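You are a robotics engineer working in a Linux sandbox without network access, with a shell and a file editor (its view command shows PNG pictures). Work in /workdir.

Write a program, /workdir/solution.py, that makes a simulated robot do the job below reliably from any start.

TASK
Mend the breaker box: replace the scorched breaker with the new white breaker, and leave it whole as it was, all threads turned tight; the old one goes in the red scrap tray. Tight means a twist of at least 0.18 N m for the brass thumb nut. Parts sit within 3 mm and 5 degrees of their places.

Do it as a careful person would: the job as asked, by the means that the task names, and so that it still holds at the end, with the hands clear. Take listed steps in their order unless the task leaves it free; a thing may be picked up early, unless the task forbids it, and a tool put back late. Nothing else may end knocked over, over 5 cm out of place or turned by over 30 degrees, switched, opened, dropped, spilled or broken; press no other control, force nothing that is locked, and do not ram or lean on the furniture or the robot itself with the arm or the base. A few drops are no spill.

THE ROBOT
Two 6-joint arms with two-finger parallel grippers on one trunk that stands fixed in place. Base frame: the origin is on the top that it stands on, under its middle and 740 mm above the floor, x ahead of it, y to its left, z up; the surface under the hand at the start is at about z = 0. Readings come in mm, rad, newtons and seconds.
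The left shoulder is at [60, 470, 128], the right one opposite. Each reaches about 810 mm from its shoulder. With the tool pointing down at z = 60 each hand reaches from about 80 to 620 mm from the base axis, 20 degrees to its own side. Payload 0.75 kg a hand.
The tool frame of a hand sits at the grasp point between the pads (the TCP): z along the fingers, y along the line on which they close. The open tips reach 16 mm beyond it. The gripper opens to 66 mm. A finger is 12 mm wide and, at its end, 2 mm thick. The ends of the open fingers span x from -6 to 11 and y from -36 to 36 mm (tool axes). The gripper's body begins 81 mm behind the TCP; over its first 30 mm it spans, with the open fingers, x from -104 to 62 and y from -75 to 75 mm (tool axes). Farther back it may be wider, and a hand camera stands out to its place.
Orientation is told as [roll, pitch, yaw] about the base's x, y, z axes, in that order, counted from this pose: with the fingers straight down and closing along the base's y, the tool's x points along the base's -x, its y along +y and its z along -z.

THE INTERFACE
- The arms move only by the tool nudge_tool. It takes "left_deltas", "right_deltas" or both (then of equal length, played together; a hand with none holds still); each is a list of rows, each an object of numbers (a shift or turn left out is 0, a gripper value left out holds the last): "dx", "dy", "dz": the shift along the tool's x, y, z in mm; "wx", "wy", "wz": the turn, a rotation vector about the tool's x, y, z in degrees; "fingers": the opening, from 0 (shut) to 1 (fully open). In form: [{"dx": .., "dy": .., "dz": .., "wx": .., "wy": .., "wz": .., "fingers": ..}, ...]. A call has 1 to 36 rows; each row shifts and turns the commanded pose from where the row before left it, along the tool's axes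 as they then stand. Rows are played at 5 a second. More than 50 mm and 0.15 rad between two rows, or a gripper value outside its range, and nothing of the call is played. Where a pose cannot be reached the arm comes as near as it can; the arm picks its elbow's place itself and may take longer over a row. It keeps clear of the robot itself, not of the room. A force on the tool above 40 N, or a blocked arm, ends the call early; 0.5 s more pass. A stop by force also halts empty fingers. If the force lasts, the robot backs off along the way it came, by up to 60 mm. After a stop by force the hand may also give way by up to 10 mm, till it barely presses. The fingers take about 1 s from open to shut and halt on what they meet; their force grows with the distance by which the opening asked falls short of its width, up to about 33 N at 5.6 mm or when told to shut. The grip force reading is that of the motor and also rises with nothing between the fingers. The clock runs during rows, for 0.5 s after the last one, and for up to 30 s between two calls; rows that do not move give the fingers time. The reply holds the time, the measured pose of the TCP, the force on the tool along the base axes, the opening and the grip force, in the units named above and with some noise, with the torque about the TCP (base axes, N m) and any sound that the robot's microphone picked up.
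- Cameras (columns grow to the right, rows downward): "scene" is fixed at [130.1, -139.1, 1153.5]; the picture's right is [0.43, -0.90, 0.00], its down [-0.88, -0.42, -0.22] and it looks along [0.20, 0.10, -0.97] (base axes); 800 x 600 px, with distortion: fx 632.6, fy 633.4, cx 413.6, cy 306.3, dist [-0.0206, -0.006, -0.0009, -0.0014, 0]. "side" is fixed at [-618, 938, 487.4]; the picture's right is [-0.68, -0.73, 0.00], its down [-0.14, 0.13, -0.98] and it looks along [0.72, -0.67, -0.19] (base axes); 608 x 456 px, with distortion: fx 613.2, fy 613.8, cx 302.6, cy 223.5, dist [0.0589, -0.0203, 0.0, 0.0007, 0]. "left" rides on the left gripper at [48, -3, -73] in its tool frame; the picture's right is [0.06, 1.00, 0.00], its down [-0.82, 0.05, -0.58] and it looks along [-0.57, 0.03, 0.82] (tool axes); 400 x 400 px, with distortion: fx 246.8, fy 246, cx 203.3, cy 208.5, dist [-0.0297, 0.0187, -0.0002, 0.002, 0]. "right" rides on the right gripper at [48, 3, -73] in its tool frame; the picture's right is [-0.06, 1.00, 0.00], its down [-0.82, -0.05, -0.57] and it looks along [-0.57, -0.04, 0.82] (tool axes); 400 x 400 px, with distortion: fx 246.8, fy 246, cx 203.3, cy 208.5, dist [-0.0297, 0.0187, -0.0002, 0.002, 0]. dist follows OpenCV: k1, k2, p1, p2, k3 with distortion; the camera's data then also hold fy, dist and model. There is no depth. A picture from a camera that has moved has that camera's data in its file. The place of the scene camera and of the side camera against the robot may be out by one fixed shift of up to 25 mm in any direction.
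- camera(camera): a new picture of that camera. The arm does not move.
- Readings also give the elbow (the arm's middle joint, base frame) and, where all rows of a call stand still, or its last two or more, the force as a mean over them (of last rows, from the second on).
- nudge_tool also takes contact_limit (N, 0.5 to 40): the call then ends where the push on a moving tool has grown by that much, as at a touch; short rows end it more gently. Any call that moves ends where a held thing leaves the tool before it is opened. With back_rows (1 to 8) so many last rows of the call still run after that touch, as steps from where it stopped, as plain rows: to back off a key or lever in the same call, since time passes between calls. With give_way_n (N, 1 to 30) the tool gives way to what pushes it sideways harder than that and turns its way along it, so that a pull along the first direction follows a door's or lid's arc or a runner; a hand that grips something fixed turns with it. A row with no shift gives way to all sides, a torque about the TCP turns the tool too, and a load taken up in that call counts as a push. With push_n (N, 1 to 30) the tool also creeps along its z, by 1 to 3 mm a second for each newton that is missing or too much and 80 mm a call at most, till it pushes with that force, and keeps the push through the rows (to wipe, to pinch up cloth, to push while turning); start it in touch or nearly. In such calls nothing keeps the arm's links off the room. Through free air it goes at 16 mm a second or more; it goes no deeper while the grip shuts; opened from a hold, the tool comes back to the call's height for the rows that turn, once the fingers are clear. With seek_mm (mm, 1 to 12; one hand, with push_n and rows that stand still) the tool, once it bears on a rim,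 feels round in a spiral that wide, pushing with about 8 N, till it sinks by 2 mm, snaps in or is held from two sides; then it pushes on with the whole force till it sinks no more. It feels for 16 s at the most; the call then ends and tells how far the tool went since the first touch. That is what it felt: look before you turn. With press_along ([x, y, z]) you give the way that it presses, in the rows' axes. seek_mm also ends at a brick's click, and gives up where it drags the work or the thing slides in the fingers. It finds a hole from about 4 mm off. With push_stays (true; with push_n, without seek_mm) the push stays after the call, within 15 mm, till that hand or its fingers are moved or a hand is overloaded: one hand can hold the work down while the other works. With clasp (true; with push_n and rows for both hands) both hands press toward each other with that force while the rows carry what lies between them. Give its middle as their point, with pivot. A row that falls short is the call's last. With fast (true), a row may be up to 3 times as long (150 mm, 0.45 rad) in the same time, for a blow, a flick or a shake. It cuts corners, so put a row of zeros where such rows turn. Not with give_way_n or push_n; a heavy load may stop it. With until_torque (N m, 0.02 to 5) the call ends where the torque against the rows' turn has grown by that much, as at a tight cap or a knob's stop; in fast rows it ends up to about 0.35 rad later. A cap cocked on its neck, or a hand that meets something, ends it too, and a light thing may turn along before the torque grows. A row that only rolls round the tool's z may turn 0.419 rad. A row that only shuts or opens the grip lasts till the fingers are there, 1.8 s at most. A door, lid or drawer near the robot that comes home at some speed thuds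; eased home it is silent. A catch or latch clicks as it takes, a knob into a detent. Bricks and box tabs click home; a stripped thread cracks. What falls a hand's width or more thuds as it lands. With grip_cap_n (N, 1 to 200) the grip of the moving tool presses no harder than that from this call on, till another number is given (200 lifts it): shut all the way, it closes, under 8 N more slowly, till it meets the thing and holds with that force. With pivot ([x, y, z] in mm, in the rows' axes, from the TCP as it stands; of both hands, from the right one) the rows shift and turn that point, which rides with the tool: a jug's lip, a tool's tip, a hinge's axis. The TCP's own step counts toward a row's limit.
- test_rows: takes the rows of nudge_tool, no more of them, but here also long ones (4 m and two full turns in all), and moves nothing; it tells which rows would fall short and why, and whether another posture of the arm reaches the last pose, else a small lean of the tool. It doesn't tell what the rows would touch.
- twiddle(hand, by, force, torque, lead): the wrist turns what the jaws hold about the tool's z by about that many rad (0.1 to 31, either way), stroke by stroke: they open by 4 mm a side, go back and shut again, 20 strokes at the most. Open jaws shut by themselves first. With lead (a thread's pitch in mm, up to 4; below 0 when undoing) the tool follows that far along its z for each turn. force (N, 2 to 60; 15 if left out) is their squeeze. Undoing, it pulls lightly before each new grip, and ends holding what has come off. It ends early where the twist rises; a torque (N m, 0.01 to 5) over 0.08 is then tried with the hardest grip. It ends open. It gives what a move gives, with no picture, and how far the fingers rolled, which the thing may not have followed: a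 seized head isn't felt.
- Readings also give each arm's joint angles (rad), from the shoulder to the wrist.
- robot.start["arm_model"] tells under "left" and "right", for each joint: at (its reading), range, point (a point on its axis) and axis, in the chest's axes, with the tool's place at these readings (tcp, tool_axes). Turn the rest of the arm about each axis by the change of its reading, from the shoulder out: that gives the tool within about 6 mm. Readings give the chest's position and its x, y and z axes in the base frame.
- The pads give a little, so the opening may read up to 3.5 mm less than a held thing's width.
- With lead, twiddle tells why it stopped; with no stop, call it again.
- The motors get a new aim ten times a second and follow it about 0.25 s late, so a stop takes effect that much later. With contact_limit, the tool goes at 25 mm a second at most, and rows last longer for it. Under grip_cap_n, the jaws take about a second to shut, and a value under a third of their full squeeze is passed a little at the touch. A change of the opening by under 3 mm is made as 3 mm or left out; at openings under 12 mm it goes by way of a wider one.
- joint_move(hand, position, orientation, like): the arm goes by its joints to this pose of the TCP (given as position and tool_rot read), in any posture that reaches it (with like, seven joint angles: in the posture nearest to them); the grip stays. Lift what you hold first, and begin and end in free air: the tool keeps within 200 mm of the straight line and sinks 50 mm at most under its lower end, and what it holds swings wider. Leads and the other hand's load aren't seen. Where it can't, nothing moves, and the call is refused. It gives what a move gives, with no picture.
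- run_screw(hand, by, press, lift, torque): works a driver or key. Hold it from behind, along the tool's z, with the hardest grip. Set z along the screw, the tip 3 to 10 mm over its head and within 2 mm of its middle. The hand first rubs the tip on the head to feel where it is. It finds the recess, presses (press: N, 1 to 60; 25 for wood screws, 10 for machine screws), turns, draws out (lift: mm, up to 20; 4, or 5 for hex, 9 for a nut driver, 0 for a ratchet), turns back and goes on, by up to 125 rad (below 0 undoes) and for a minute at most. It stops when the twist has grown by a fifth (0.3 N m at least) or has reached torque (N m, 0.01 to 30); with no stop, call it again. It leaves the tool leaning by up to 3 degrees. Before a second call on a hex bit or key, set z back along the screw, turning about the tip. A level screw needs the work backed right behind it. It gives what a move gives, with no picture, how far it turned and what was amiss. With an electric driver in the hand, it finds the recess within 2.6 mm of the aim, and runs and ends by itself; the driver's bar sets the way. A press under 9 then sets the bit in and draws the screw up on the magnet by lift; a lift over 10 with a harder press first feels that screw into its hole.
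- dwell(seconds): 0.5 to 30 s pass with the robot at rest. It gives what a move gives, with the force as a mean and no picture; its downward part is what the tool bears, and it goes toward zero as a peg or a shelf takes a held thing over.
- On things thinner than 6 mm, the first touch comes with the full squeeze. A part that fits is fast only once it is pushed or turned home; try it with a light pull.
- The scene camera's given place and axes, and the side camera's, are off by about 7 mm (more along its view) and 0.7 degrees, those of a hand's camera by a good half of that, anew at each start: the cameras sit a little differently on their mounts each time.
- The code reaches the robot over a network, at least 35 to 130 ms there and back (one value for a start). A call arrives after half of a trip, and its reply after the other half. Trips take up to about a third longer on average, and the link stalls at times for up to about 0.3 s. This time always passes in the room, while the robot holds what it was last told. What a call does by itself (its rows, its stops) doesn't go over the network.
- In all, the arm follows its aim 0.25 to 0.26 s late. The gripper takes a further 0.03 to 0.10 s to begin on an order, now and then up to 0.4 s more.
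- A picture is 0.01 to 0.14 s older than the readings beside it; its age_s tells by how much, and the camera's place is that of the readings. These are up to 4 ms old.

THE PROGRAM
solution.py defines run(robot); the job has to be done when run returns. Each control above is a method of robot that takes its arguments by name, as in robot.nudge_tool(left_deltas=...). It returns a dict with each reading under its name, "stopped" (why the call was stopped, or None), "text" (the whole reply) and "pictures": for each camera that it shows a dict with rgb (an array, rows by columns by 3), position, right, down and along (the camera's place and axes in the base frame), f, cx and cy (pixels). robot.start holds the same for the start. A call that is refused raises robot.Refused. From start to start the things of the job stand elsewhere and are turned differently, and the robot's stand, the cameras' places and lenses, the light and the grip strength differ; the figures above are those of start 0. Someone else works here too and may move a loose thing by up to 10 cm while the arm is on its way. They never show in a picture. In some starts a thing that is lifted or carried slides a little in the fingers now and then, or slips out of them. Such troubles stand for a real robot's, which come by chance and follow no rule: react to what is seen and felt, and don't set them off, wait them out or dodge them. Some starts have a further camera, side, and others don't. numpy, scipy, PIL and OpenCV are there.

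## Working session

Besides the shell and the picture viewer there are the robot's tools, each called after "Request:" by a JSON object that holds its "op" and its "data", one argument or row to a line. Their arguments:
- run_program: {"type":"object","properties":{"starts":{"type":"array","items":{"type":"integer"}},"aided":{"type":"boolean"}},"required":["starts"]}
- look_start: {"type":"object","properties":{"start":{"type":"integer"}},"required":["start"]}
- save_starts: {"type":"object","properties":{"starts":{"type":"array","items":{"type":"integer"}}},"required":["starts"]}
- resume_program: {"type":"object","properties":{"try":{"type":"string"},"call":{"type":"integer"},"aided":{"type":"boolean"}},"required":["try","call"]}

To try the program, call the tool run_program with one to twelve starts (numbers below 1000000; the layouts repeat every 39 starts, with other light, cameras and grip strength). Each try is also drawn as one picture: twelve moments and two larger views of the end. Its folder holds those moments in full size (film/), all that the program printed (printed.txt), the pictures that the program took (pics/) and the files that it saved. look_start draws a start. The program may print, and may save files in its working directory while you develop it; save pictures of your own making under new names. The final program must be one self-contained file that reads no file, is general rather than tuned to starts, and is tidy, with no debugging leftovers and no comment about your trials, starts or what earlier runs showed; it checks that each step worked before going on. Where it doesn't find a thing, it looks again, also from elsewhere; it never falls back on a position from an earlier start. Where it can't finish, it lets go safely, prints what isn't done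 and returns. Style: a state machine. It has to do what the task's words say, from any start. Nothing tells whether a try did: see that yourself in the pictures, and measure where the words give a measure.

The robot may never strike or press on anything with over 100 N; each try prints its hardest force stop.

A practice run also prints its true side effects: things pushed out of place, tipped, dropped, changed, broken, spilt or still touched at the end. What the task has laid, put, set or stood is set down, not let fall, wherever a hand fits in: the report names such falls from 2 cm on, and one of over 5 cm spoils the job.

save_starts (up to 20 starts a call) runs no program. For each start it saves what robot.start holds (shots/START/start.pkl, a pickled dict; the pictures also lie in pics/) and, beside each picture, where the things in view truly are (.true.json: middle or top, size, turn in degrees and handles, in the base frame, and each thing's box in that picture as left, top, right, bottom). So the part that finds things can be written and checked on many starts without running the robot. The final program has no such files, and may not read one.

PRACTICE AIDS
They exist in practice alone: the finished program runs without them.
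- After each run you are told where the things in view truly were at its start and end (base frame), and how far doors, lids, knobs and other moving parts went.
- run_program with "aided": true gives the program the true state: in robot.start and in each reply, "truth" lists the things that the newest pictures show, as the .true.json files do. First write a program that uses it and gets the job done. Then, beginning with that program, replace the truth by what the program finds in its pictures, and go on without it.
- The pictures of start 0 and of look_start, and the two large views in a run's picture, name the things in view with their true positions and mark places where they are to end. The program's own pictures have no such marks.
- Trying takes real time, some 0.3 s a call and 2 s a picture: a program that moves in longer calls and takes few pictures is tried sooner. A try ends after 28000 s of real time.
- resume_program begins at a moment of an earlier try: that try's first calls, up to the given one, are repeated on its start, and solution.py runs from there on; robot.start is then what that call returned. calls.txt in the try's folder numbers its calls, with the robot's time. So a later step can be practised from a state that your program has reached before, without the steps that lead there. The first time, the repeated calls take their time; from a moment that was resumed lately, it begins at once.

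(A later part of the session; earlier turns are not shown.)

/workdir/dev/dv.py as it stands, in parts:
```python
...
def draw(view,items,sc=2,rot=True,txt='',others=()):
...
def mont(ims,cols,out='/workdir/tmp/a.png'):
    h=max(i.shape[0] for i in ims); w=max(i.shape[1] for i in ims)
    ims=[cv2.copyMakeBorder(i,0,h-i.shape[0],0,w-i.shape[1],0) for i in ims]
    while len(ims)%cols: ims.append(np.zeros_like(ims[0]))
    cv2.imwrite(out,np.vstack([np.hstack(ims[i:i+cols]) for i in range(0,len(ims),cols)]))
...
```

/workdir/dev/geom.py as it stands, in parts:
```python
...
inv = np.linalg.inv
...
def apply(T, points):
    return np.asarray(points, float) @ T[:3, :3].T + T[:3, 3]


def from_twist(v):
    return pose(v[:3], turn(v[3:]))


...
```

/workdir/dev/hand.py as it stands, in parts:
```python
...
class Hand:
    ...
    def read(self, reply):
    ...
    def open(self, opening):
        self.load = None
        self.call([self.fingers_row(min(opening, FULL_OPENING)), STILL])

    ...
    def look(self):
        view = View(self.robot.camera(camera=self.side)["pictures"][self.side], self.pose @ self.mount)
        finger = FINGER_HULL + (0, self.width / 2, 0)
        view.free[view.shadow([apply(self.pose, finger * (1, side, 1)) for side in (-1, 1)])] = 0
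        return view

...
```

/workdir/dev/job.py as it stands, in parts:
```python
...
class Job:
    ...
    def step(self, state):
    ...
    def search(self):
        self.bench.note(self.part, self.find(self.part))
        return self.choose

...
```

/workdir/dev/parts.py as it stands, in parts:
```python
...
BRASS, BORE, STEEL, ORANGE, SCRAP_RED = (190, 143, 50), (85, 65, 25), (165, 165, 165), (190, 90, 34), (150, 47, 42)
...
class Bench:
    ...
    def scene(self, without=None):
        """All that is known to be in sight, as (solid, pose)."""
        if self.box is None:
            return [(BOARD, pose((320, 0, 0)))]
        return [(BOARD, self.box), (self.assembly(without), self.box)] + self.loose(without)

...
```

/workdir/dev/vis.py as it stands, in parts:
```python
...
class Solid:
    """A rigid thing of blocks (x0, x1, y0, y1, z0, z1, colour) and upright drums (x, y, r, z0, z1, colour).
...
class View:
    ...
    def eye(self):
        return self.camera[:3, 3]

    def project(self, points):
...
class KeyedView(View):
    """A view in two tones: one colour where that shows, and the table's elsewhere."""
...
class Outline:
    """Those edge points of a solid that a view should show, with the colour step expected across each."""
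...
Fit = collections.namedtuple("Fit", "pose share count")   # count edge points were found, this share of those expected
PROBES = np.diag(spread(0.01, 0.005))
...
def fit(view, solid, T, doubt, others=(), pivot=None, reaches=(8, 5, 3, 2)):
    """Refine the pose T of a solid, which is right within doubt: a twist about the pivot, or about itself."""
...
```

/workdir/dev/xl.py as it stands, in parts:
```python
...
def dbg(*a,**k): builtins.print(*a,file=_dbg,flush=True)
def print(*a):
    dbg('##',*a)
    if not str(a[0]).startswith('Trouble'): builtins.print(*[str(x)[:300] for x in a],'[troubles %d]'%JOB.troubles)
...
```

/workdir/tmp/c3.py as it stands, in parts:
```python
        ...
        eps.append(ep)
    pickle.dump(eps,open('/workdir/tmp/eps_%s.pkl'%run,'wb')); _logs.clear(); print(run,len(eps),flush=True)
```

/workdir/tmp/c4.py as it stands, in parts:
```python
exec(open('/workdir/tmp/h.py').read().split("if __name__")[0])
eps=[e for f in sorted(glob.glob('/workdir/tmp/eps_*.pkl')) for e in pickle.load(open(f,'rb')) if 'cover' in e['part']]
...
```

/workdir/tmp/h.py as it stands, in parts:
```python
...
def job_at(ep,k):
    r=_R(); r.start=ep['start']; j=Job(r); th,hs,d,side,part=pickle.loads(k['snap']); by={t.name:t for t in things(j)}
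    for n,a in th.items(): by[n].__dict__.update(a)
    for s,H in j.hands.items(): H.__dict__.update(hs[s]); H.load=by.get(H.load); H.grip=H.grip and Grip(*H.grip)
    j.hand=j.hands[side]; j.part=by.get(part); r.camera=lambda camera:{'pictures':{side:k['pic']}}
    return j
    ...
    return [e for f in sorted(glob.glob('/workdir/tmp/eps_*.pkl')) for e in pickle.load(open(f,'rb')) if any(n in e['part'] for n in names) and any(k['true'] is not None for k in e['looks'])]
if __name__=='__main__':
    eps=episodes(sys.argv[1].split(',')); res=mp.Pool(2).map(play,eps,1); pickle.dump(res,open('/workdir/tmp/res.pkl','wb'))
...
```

```bash
cd /workdir; time VAR=tmp/va.py python3 tmp/h.py busbar v; python3 - <<'Q'
import pickle,numpy as np
np.set_printoptions(precision=1,suppress=True,linewidth=200)
for run,part,out,_ in pickle.load(open('/workdir/tmp/res.pkl','rb')):
    if run in('029_start119','023_start25','023_start26'):
        print(run)
        for o in out: print('  ',*o)
Q
```

```text
busbar 432 mean [-0.4 -0.2  1.4 -1.1] sd [1.8 0.9 3.8 4.8] >2: [29  8 43] >3.5: [24  5 38 24] cpu/look 0.96
022 20 busbar 442*(0 -0 -0|4)
023 25 busbar 487(1 0 -0|6)
023 25 busbar 587(-8 -0 10|-8) 589(-5 -1 9|-8) 592(-6 -1 10|-7) 599(-4 -1 10|-7) 604(-3 -1 10|-4)
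023 25 busbar 656(-8 -0 7|-3) 658(-8 0 18|-3) 661(-11 -7 22|1) 666(-11 -7 22|1) 668(-10 -7 21|1) 676(-12 -7 27|-10)
023 25 busbar 712(-6 1 7|-4) 714(-4 -0 7|-5) 717(-3 -0 7|-4) 722(-3 -1 7|-3) 729(-3 -0 4|-4)
023 26 busbar 490(-9 2 7|-5) 492(-5 2 7|-5) 496(-5 2 7|-5) 499(-6 2 19|-4) 506(-7 3 19|-5) 519(-11 2 26|-27)
023 26 busbar 565(-6 -1 10|-7) 567(-4 -0 6|-4) 570(-4 -1 6|-4) 575(-5 0 16|-2) 581(-4 -0 16|-2)
024 36 busbar 392(0 -0 5|-1)
024 9 busbar 385(0 -0 8|-1)
026 106 busbar 365(-0 0 9|0)
026 94 busbar 391(-1 -1 10|0) 397(-2 6 15|7)
029 119 busbar 423(-1 -0 4|-3) 425(-1 -0 4|-3) 429(-2 -1 4|-4) 432(-2 -0 4|-3) 442(-2 -1 3|-3) 458(-9 -0 25|-92)
029 120 busbar 381(1 0 8|-1)
023_start25
   389 lift 0 None [-1.1  0.   2.1  0.1  3.6  0. ] 1.00/0.00
   392 insert 1 [ 0.6 -0.   0.5 -1. ] [-1.1 -0.1  4.3  0.1 -0.8  0.1] 0.94/1.00
   394 insert 1 [-0.1 -0.1 -1.  -0.8] [-1.1 -0.1  4.3  0.1 -0.8  0.1] 0.48/1.00
   398 insert 1 [ 0.2 -0.1  0.1 -0.8] [-1.1 -0.1  4.3  0.1 -0.8  0.1] 0.67/1.00
   406 insert 1 [-0.5 -0.1  0.8  0.3] [-1.1 -0.1  4.4  0.1 -0.8  0.1] 0.54/1.00
   413 insert 1 [-0.3 -0.7 -0.6 -0.5] [-1.  -0.   2.9  0.1 -0.8  0. ] 0.65/1.00
023_start25
   468 lift 0 None [-0.6  0.   1.  -0.  -0.5  0.1] 0.83/0.00
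   471 insert 1 [-0.5 -0.3  0.2 -0.9] [-0.5  0.   0.9 -0.  -0.5  0.1] 0.90/0.83
   473 insert 1 [ 0.1 -0.6 -0.1 -0.9] [-0.5  0.   0.9  0.  -0.5  0.1] 0.73/0.90
   475 insert 1 [ 0.4 -0.1  0.2 -0.8] [-0.5  0.   0.9  0.  -0.5  0.1] 0.68/0.90
   477 insert 1 [-0.1 -0.5  0.8 -0.7] [-0.5  0.   0.9  0.  -0.5  0. ] 0.75/0.90
   487 insert 1 [ 1.4  0.2 -0.4  5.9] [ 0.2  0.1  0.5 -0.1  6.6 -0.1] 0.75/0.90
023_start25
   535 lift 0 None [-0.3  0.6  2.1 -0.5 -0.2  0.2] 0.66/0.00
   538 insert 1 [ 0.5  0.1 -0.2 -0.7] [-0.3  0.6  2.1 -0.5 -0.2  0.2] 0.73/0.66
   540 insert 1 [ 0.2 -0.1  0.2  0.3] [-0.3  0.6  2.1 -0.5 -0.2  0.2] 0.62/0.73
   542 insert 1 [ 0.2  0.2 -0.4  0.8] [-0.   0.1  1.5 -0.2 -0.8  0. ] 0.77/0.73
   546 insert 1 [ 0.3  0.1 -0.1 -0.3] [-0.   0.1  1.5 -0.2 -0.8  0. ] 0.44/0.77
   551 insert 1 [ 0.4 -0.4 -0.3 -0.5] [-0.   0.1  1.5 -0.2 -0.8  0. ] 0.59/0.77
023_start25
   584 lift 0 None [-1.  -0.6  3.6  0.4 -5.2  0. ] 0.73/0.00
   587 insert 1 [-8.3 -0.5  9.8 -7.7] [-1.  -0.6  3.7  0.4 -5.2  0. ] 0.70/0.73
   589 insert 1 [-4.7 -0.9  9.3 -7.6] [-1.  -0.6  3.7  0.4 -5.2  0. ] 0.52/0.73
   592 insert 1 [-5.5 -1.1  9.8 -7.3] [-1.  -0.6  3.7  0.4 -5.2  0. ] 0.52/0.73
   599 insert 1 [-4.1 -1.2 10.2 -6.9] [-1.  -0.6  3.7  0.4 -5.2  0. ] 0.44/0.73
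   604 insert 1 [-2.8 -0.5  9.7 -4.1] [-0.5 -0.5  3.2  0.2 -2.5  0.1] 0.71/0.73
023_start25
   653 lift 0 None [ -0.5   0.7   0.5  -0.3 -10.2   0. ] 0.71/0.00
   656 insert 1 [-7.7 -0.4  7.1 -2.6] [  0.1   0.7   0.9  -0.3 -10.2   0. ] 0.66/0.71
   658 insert 1 [-7.6  0.1 18.1 -3.4] [ -2.6   0.6  11.8  -0.3 -10.2   0. ] 0.61/0.71
   661 insert 1 [-11.3  -7.   22.3   0.6] [ -5.2  -5.3  15.9   5.  -11.7   0.5] 0.47/0.71
   666 insert 1 [-10.8  -6.7  21.8   0.6] [ -5.2  -5.3  15.9   5.  -11.7   0.5] 0.39/0.71
   668 insert 1 [-10.   -6.8  21.    0.9] [ -5.2  -5.3  15.9   5.  -11.7   0.5] 0.28/0.71
   676 press_home 1 [-11.7  -6.6  27.   -9.9] [ -5.2  -5.3  15.9   5.  -11.7   0.5] 0.58/0.71
023_start25
   709 lift 0 None [-0.   0.1 -0.6 -0.3 -0.9  0.1] 0.95/0.00
   712 insert 1 [-5.5  1.   7.4 -3.8] [-0.   0.1 -0.5 -0.2 -0.9  0.1] 0.87/0.95
   714 insert 1 [-3.7 -0.5  7.2 -4.7] [-0.   0.1 -0.6 -0.3 -0.9  0.1] 0.62/0.95
   717 insert 1 [-3.2 -0.5  7.1 -4.4] [-0.   0.1 -0.6 -0.3 -0.9  0.1] 0.62/0.95
   722 insert 1 [-3.4 -0.6  7.4 -3.2] [-0.   0.1 -0.6 -0.3 -0.9  0.1] 0.73/0.95
   729 insert 1 [-2.6 -0.3  3.5 -3.5] [ 0.   0.1 -5.3 -0.3 -0.9  0.1] 0.67/0.95
023_start26
   393 lift 0 None [-0.5 -0.4  2.6 -0.3 -2.7 -0.2] 1.00/0.00
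   396 insert 1 [-0.7 -1.3 -0.2 -0.9] [-0.2 -0.4  2.5 -0.3 -2.7 -0.2] 0.89/1.00
   398 insert 1 [-0.7 -0.7  0.2 -1.7] [-0.2 -0.4  2.5 -0.3 -2.7 -0.2] 0.42/1.00
   401 insert 1 [-0.3 -1.2 -0.1 -1.5] [-0.2 -0.4  2.5 -0.3 -2.7 -0.2] 0.45/1.00
   404 insert 1 [-0.3 -1.4  0.6 -1.7] [-0.2 -0.4  2.5 -0.3 -2.7 -0.2] 0.32/1.00
   406 insert 1 [ 0.3 -0.1 -0.1  0.8] [ 0.  -0.   2.3  0.   0.6 -0.2] 0.75/1.00
   426 insert 2 [-1.3 -0.4  0.2  0.6] [-0.2  0.6  1.6  0.2 -2.6 -0. ] 0.89/1.00
   428 insert 2 [-0.6  0.3  0.4 -1.3] [-0.2  0.6  1.6  0.2 -2.6 -0. ] 0.50/1.00
   429 insert 2 [-0.4  0.3  0.2 -1.4] [-0.2  0.6  1.6  0.2 -2.6 -0. ] 0.55/1.00
   431 insert 2 [-0.1  0.   0.8 -1.3] [-0.2  0.6  1.6  0.2 -2.6 -0. ] 0.31/1.00
   442 insert 2 [-0.8 -0.2  0.3 -1.5] [-0.2  0.6  1.6  0.2 -2.6 -0. ] 0.43/1.00
023_start26
   487 lift 0 None [-0.7  1.9  1.7 -1.1 -8.   0.1] 0.62/0.00
   490 insert 1 [-8.7  2.4  6.8 -4.7] [-0.7  1.9  1.7 -1.1 -8.   0.1] 0.63/0.62
   492 insert 1 [-5.3  2.4  7.  -4.7] [-0.7  1.9  1.7 -1.1 -8.   0.1] 0.40/0.63
   496 insert 1 [-5.4  1.7  7.4 -4.9] [-0.7  1.9  1.7 -1.1 -8.   0.1] 0.32/0.63
   499 insert 1 [-6.1  1.8 18.8 -4.3] [-2.7  2.  13.4 -1.1 -8.   0.1] 0.54/0.63
   506 insert 1 [-6.8  2.8 19.4 -4.8] [-2.7  2.  13.4 -1.1 -8.   0.1] 0.21/0.63
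   519 press_home 1 [-10.5   1.9  26.  -27.2] [-2.7  2.  13.4 -1.1 -8.   0.1] 0.32/0.63
023_start26
   562 lift 0 None [ 0.8  0.1  0.7 -0.1 -0.4 -0.3] 0.97/0.00
   565 insert 1 [-6.3 -0.8  9.7 -6.7] [-0.6 -0.9  4.4  0.6 -1.6  0.1] 0.76/0.97
   567 insert 1 [-4.1 -0.1  6.4 -4. ] [ 0.8  0.   1.4  0.  -5.5 -0.1] 0.63/0.97
   570 insert 1 [-4.1 -0.8  6.3 -3.6] [ 0.8  0.   1.4  0.  -5.5 -0.1] 0.38/0.97
   575 insert 1 [-4.6  0.1 16.3 -2.3] [-0.2  0.1 11.1  0.  -5.5 -0.1] 0.54/0.97
   581 insert 1 [-4.1 -0.1 16.3 -2.3] [-0.2  0.1 11.1  0.  -5.5 -0.1] 0.44/0.97
029_start119
   420 lift 0 None [ 0.   0.3 -0.8 -0.5  0.1  0.3] 1.00/0.00
   423 insert 1 [-1.  -0.3  3.7 -3.3] [-2.7 -0.7 11.5  0.3 -1.4  0.3] 0.76/1.00
   425 insert 1 [-1.  -0.4  3.5 -3.4] [-2.7 -0.7 11.2  0.3 -1.4  0.3] 0.50/1.00
   429 insert 1 [-1.9 -1.2  3.9 -3.6] [-2.7 -0.6 11.5  0.3 -1.4  0.3] 0.64/1.00
   432 insert 1 [-1.7 -0.4  3.6 -3.4] [-2.7 -0.6 11.6  0.3 -1.4  0.3] 0.48/1.00
   442 insert 1 [-1.7 -1.2  3.4 -3.4] [-2.7 -0.6 11.6  0.3 -1.4  0.3] 0.54/1.00
   458 press_home 1 [ -8.9  -0.4  25.2 -91.5] [-2.7 -0.6 11.6  0.3 -1.4  0.3] 0.53/1.00
real	4m11.726s
user	8m9.015s
sys	0m1.705s
```

```bash
cd /workdir; cat > tmp/v1.py <<'Q'
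import sys; sys.argv=['x']
src=open('/workdir/tmp/h.py').read().split("if __name__")[0]; exec(src)
want=[('023_start26',398),('023_start26',404),('026_start94',391),('024_start9',385),('029_start119',425),('023_start25',589),('023_start26',492),('023_start25',714)]
ims=[];ims2=[]
for run,i in want:
    for ep in pickle.load(open('/workdir/tmp/eps_%s.pkl'%run,'rb')):
        for k in ep['looks']:
            if k['i']==i and ep['part']=='busbar':
                j=job_at(ep,k); H=j.hand; H.grasp=k['grasp']; v=H.look()
                a=draw(v,H.carried,2,txt='',others=j.bench.scene())[330:620,60:740]
                b=draw(KeyedView(v,ORANGE),H.carried,2,others=j.bench.scene())[330:620,60:740]
                a=a.copy(); cv2.putText(a,'%s %d'%(run,i),(4,16),0,.5,(0,255,255),1)
                ims.append(np.vstack([a,b]))
mont(ims,3)
Q
python3 tmp/v1.py
```

```text
(no output)
```

View /workdir/tmp/a.png

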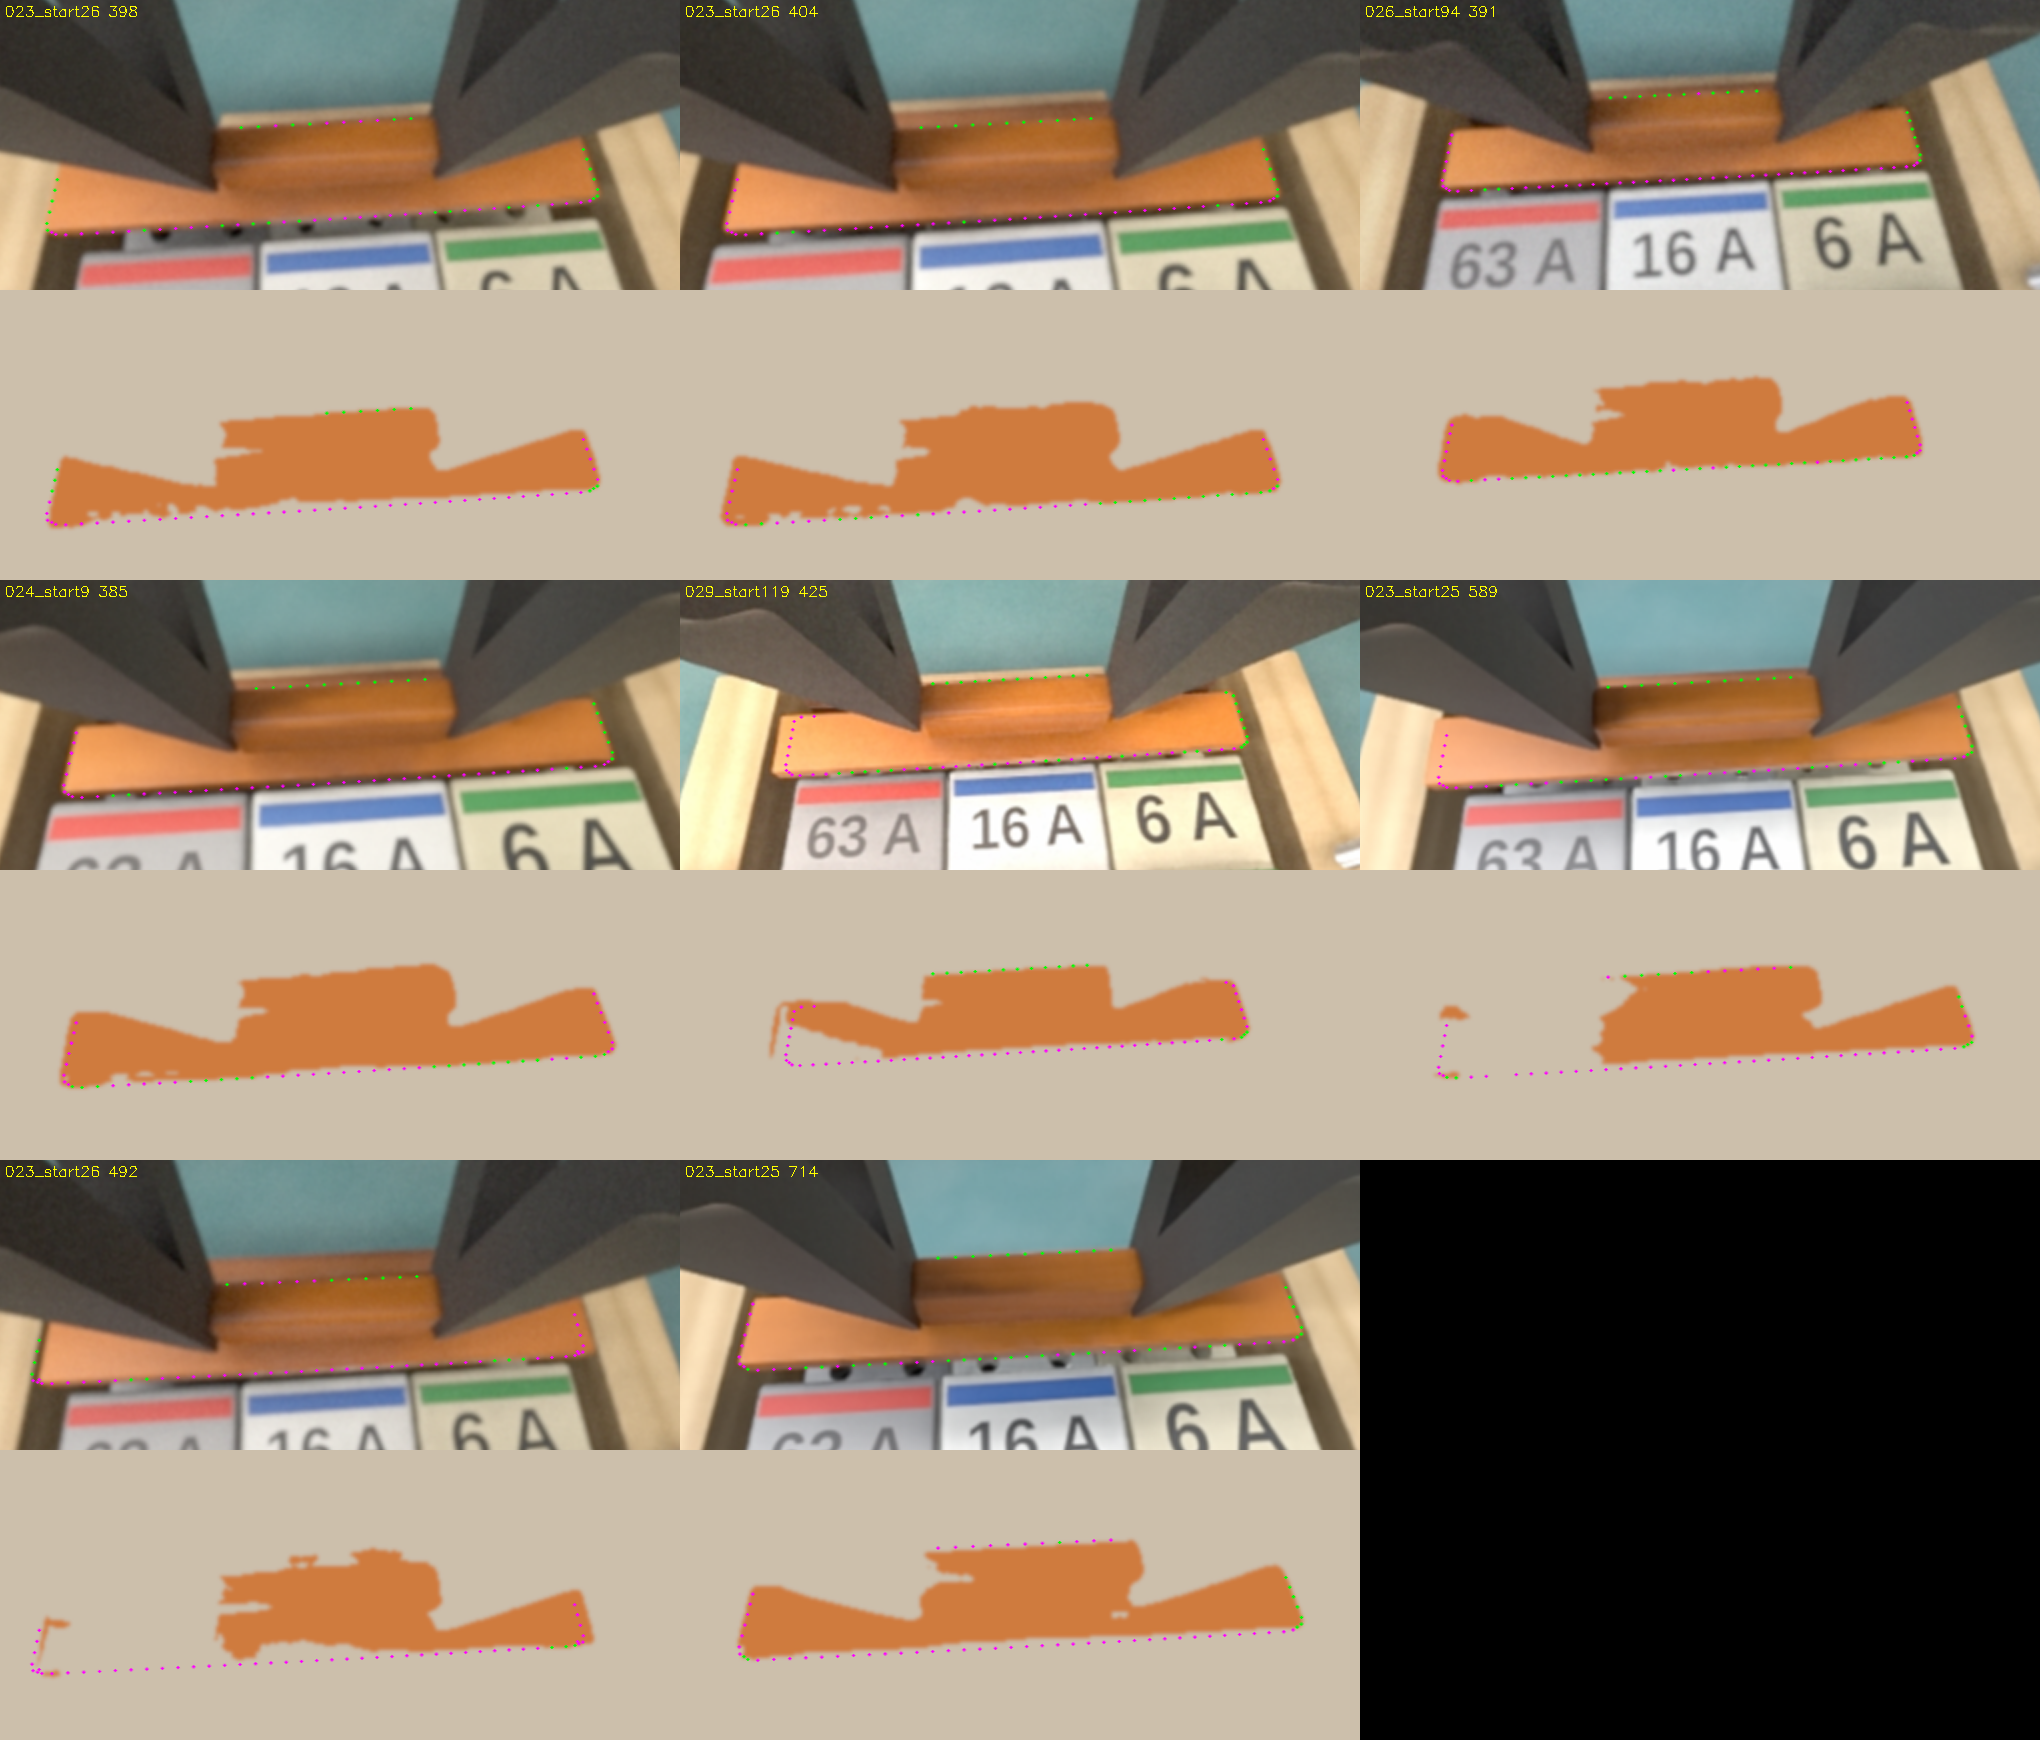

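```bash
cd /workdir; python3 - <<'Q'
import pickle
for r,first in(('023_start25',580),('023_start26',480)):
    f='tmp/eps_%s.pkl'%r; E=pickle.load(open(f,'rb')); E=[e for e in E if not(e['part']=='busbar' and e['looks'][0]['i']>first)]; pickle.dump(E,open(f,'wb'))
Q
cat > tmp/vb.py <<'Q'
def align(view, solid, guesses, doubt, reach, others=(), pivot=None, slack=3.0, keep=2):
    """The best fit that begins from any of the guesses, each slid to where it matches the picture."""
    best = Fit(guesses[0], 0.0, 0)
    for _, T, middle, shift in search(view, solid, guesses, reach, others, slack)[:keep]:
        about = T if pivot is None else pivot
        local, twist = apply(inv(about), [middle]), np.zeros(6)
        wanted = view.project([middle])[0] + shift
        for _ in range(3):
            at = np.array([view.project(apply(about @ from_twist(twist + v), local))[0] for v in (np.zeros(6), *PROBES)])
            slope = ((at[1:] - at[0]) / PROBES.sum(1)[:, None]).T * doubt
            twist = twist + doubt * (slope.T @ np.linalg.solve(slope @ slope.T + 9 * np.eye(2), wanted - at[0]))
        T = about @ from_twist(twist) @ inv(about) @ T
        found = fit(view, solid, T, doubt, others, pivot, (12, 8, 5, 3, 2))
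        best = max(best, fit(view, solid, found.pose, doubt, others, pivot, (4, 2)), key=merit)
    return best
Q
time VAR=tmp/vb.py python3 tmp/h.py busbar v
```

```text
busbar 405 mean [-0.1 -0.1  0.7 -0.7] sd [0.7 0.5 1.9 4.7] >2: [4 0 9] >3.5: [2 0 7 5] cpu/look 1.06
022 20 busbar 442*(0 -0 -0|4)
024 9 busbar 385(-0 -0 9|0)
026 106 busbar 365(-0 0 9|0) 367(-3 -1 15|12) 374(-4 -1 15|13) 385(-3 -1 15|12)
026 89 busbar 385(-0 -0 3|-1)
026 94 busbar 397(-0 -0 4|0)
029 119 busbar 458(-8 1 23|-89)
real	4m20.727s
user	8m28.919s
sys	0m1.788s
```

```bash
cd /workdir; cp tmp/vb.py tmp/vc.py; cat >> tmp/vc.py <<'Q'
def edges(self, view, T, reach):
        """Up to three picture edges near each point: pixels, normals, their offsets and their worth."""
        pixels, normals = self.place(view, T)
        offsets, steps, tints, brightness = view.steps(pixels, normals, reach)
        size = np.linalg.norm(steps, axis=2)
        agrees = (steps * self.step[:, None]).sum(2) / np.maximum(size, 1e-6)
        contrast = (self.tint ** 2).sum(1, keepdims=True)
        gain = np.where(self.sure[:, None] & (contrast <= 0.3), np.clip(0.6 + agrees, 0, 1), 0.8) / (brightness + 40)
        before, here, after = size[:, :-2], size[:, 1:-1], size[:, 2:]
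        worth = np.clip((here * gain[:, 1:-1] - 0.02) / 0.08, 0, 1) * ((here >= before) & (here > after))
        tinged = (tints[:, 1:-1] * self.tint[:, None]).sum(2) / np.maximum(contrast, 0.01)
        worth *= np.where(contrast > 0.3, np.clip(5 * tinged - 0.5, 0, 1), 1.0)
        best = np.argsort(-worth * (1 + here / 1000) * (1 - 0.3 * np.abs(offsets[1:-1]) / reach), axis=1)[:, :3]
        place = offsets[1:-1] + 0.25 * (before - after) / np.minimum(before - 2 * here + after, -1e-6)
        return pixels, normals, np.take_along_axis(place, best, 1), np.take_along_axis(worth, best, 1)
Outline.edges=edges
Q
cp tmp/vb.py tmp/vd.py; cat >> tmp/vd.py <<'Q'
BUSBAR = Solid([(-5.8, 6.8, -53, 53, 7.9, 12.9, ORANGE), (-1, 6.2, -19.7, 19.7, 12.9, 27.3, ORANGE)],
               [(0, y, 1.2, 0, 7.9, ORANGE) for y in (-45, -27, -9, 9, 27, 45)],
               sharp=lambda x, y, z: z > 8 or x > 2 or abs(y) > 40 and abs(x)>2, creases=False)
Q
time VAR=tmp/vc.py python3 tmp/h.py busbar v;  VAR=tmp/vd.py python3 tmp/h.py busbar v
```

```text
busbar 405 mean [-0.  -0.1  0.5 -0.8] sd [0.6 0.5 1.3 4.6] >2: [1 0 6] >3.5: [1 0 1 3] cpu/look 0.97
029 119 busbar 458(-8 0 24|-90)
029 120 busbar 370(-1 0 -1|4) 373(-0 0 -1|5)
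busbar 405 mean [-0.1 -0.1  0.6 -0.8] sd [0.6 0.5 1.5 4.5] >2: [ 1  0 11] >3.5: [1 0 5 4] cpu/look 0.97
025 46 busbar 405(0 -1 -3|-4) 409(0 -0 -3|4)
026 106 busbar 365(-0 0 9|-0) 367(0 -0 10|-1) 374(-0 -0 10|-1) 385(0 -0 10|-1)
029 119 busbar 458(-8 1 22|-89)
real	4m0.696s
user	7m44.745s
sys	0m2.219s
```

```bash
cd /workdir; (for p in nut cover,new; do python3 tmp/h.py $p v; echo ---; VAR=tmp/vc.py python3 tmp/h.py $p v; echo ======; done) > tmp/o1.txt 2>&1; cat tmp/o1.txt
```

```text
Still running in the background as job /tmp/bash_jobs.1000/9463b998fef6 (pid 12333).
```

```bash
cd /workdir; python3 - <<'Q'
import glob,re,numpy as np,collections
np.set_printoptions(precision=1,suppress=True,linewidth=200)
D=collections.defaultdict(list)
for f in sorted(glob.glob('runs/02[2-9]_*/dbg.txt')):
    st=None
    for l in open(f):
        if l.startswith('=='): st=l.split()[1]; n=l.split()[2]; acc=np.zeros(3)
        if st and st.startswith(('press_home','fasten')) and l.startswith('   push'):
            force=float(l.split()[1]); v=np.array(l.split(' d [')[1].split(']')[0].split(),float)
            if force<10: acc=np.zeros(3); continue
            acc=acc+v; D[st.split(':')[0] if 'fasten' in st else st].append((f.split('/')[1],n,force,acc))
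for st,L in D.items():
    V=np.array([x[3] for x in L]); print(st,len(L),'mean',V.mean(0),'sd',V.std(0))
    for x in L:
        v=x[3]
        if np.hypot(*v[:2])>3.3: print('   ',*x)
Q
```

```text
press_home:new 203 mean [ 0.1  0.4 -2.7] sd [0.7 0.5 1.5]
press_home:busbar 250 mean [ 0.7  0.4 -3.3] sd [1.9 0.8 3. ]
    023_start25 670 10.0 [ 2.4  3.5 -7.4]
    023_start25 670 16.0 [ 2.5  3.7 -7.6]
    023_start25 670 23.0 [ 5.9  4.2 -8.5]
    023_start25 670 30.0 [  9.3   4.6 -10.5]
    023_start26 513 16.0 [ 1.8  2.9 -4.8]
    023_start26 513 23.0 [ 7.4  3.4 -6.8]
    023_start26 513 30.0 [ 13.8   4.  -10.7]
    029_start119 452 10.0 [ 2.3  2.7 -6.6]
    029_start119 452 16.0 [ 4.8  2.8 -7.5]
    029_start119 452 23.0 [ 14.4   2.6 -14.1]
    029_start119 452 30.0 [ 16.4   0.8 -33.9]
fasten 23 mean [ 0.2  0.4 -3.7] sd [0.6 0.8 7.4]
```

```bash
cd /workdir; cut -c1-220 tmp/o1.txt; grep -h -A12 "^== fasten" runs/02[2-9]_*/dbg.txt | grep -E "push (10|16|23|30)" | cut -c1-100 | sort -t'[' -k2 | head -30
```

```text
nut 630 mean [ 0.4 -0.1 -0.1 -0.4] sd [0.6 0.6 0.6 0.6] >2: [2 0 6] >3.5: [0 0 0 0] cpu/look 0.77
022 38 left 681(-1 -0 3|-1)
---
nut 630 mean [ 0.4 -0.1 -0.  -0.4] sd [0.6 0.6 0.6 0.6] >2: [1 0 3] >3.5: [0 0 0 0] cpu/look 0.76
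======
breaker 490 mean [-0.3  0.   0.2 -0.1] sd [0.6 0.4 0.4 0.5] >2: [5 0 0] >3.5: [0 0 0 0] cpu/look 0.47
cover 427 mean [ 0.1  0.3 -0.3 -0.2] sd [0.8 0.6 0.7 0.6] >2: [10  0  6] >3.5: [1 0 1 0] cpu/look 0.49
022 11 cover 499(-3 -1 0|-0)
022 12 cover 467(5 -0 3|1)
022 19 new 295(3 0 -1|0)
022 20 cover 736*(1 1 -4|-0)
023 28 cover 443*(-3 -0 -1|2)
024 4 cover 470(-3 0 -1|2)
029 116 new 313(3 0 -2|-1) 315(3 0 -1|-1) 320(3 1 -2|-3)
---
breaker 490 mean [-0.4  0.   0.2 -0.1] sd [0.6 0.4 0.4 0.5] >2: [5 0 0] >3.5: [0 0 0 0] cpu/look 0.51
cover 427 mean [ 0.1  0.3 -0.3 -0.2] sd [0.8 0.6 0.7 0.6] >2: [15  0  6] >3.5: [1 0 1 0] cpu/look 0.58
022 11 cover 499(-3 -1 0|-0)
022 12 cover 467(5 -0 3|1)
022 19 new 295(3 0 -1|0)
022 20 cover 736*(2 1 -5|0) 738*(3 -1 1|0) 747*(3 1 -1|0)
023 28 cover 443*(-3 -0 -1|2)
024 4 cover 470(-3 0 -1|2)
029 116 new 313(3 0 -2|-1) 315(3 0 -1|-1) 320(3 1 -2|-3)
======
   push 10  d [ 0.  -0.1  0. ] F [ 3.   3.9 14.3] at None
   push 23  d [ 0.  -0.1  0. ] F [-1.4 -3.5 26.4] at None
   push 10  d [-0.1  0.   0. ] F [ 1.6  4.1 12.1] at None
   push 30  d [-0.1  0.   0. ] F [-2.  -4.7 33. ] at None
   push 16  d [-0.1 -0.1  0. ] F [-0.8 -3.1 19.7] at None
   push 23  d [0.  0.1 0. ] F [-4.7 -8.  26.5] at None
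   push 30  d [0. 0. 0.] F [ -5.1 -10.   35.3] at None
   push 16  d [0. 0. 0.] F [ 0.6 -0.8 19.7] at None
```

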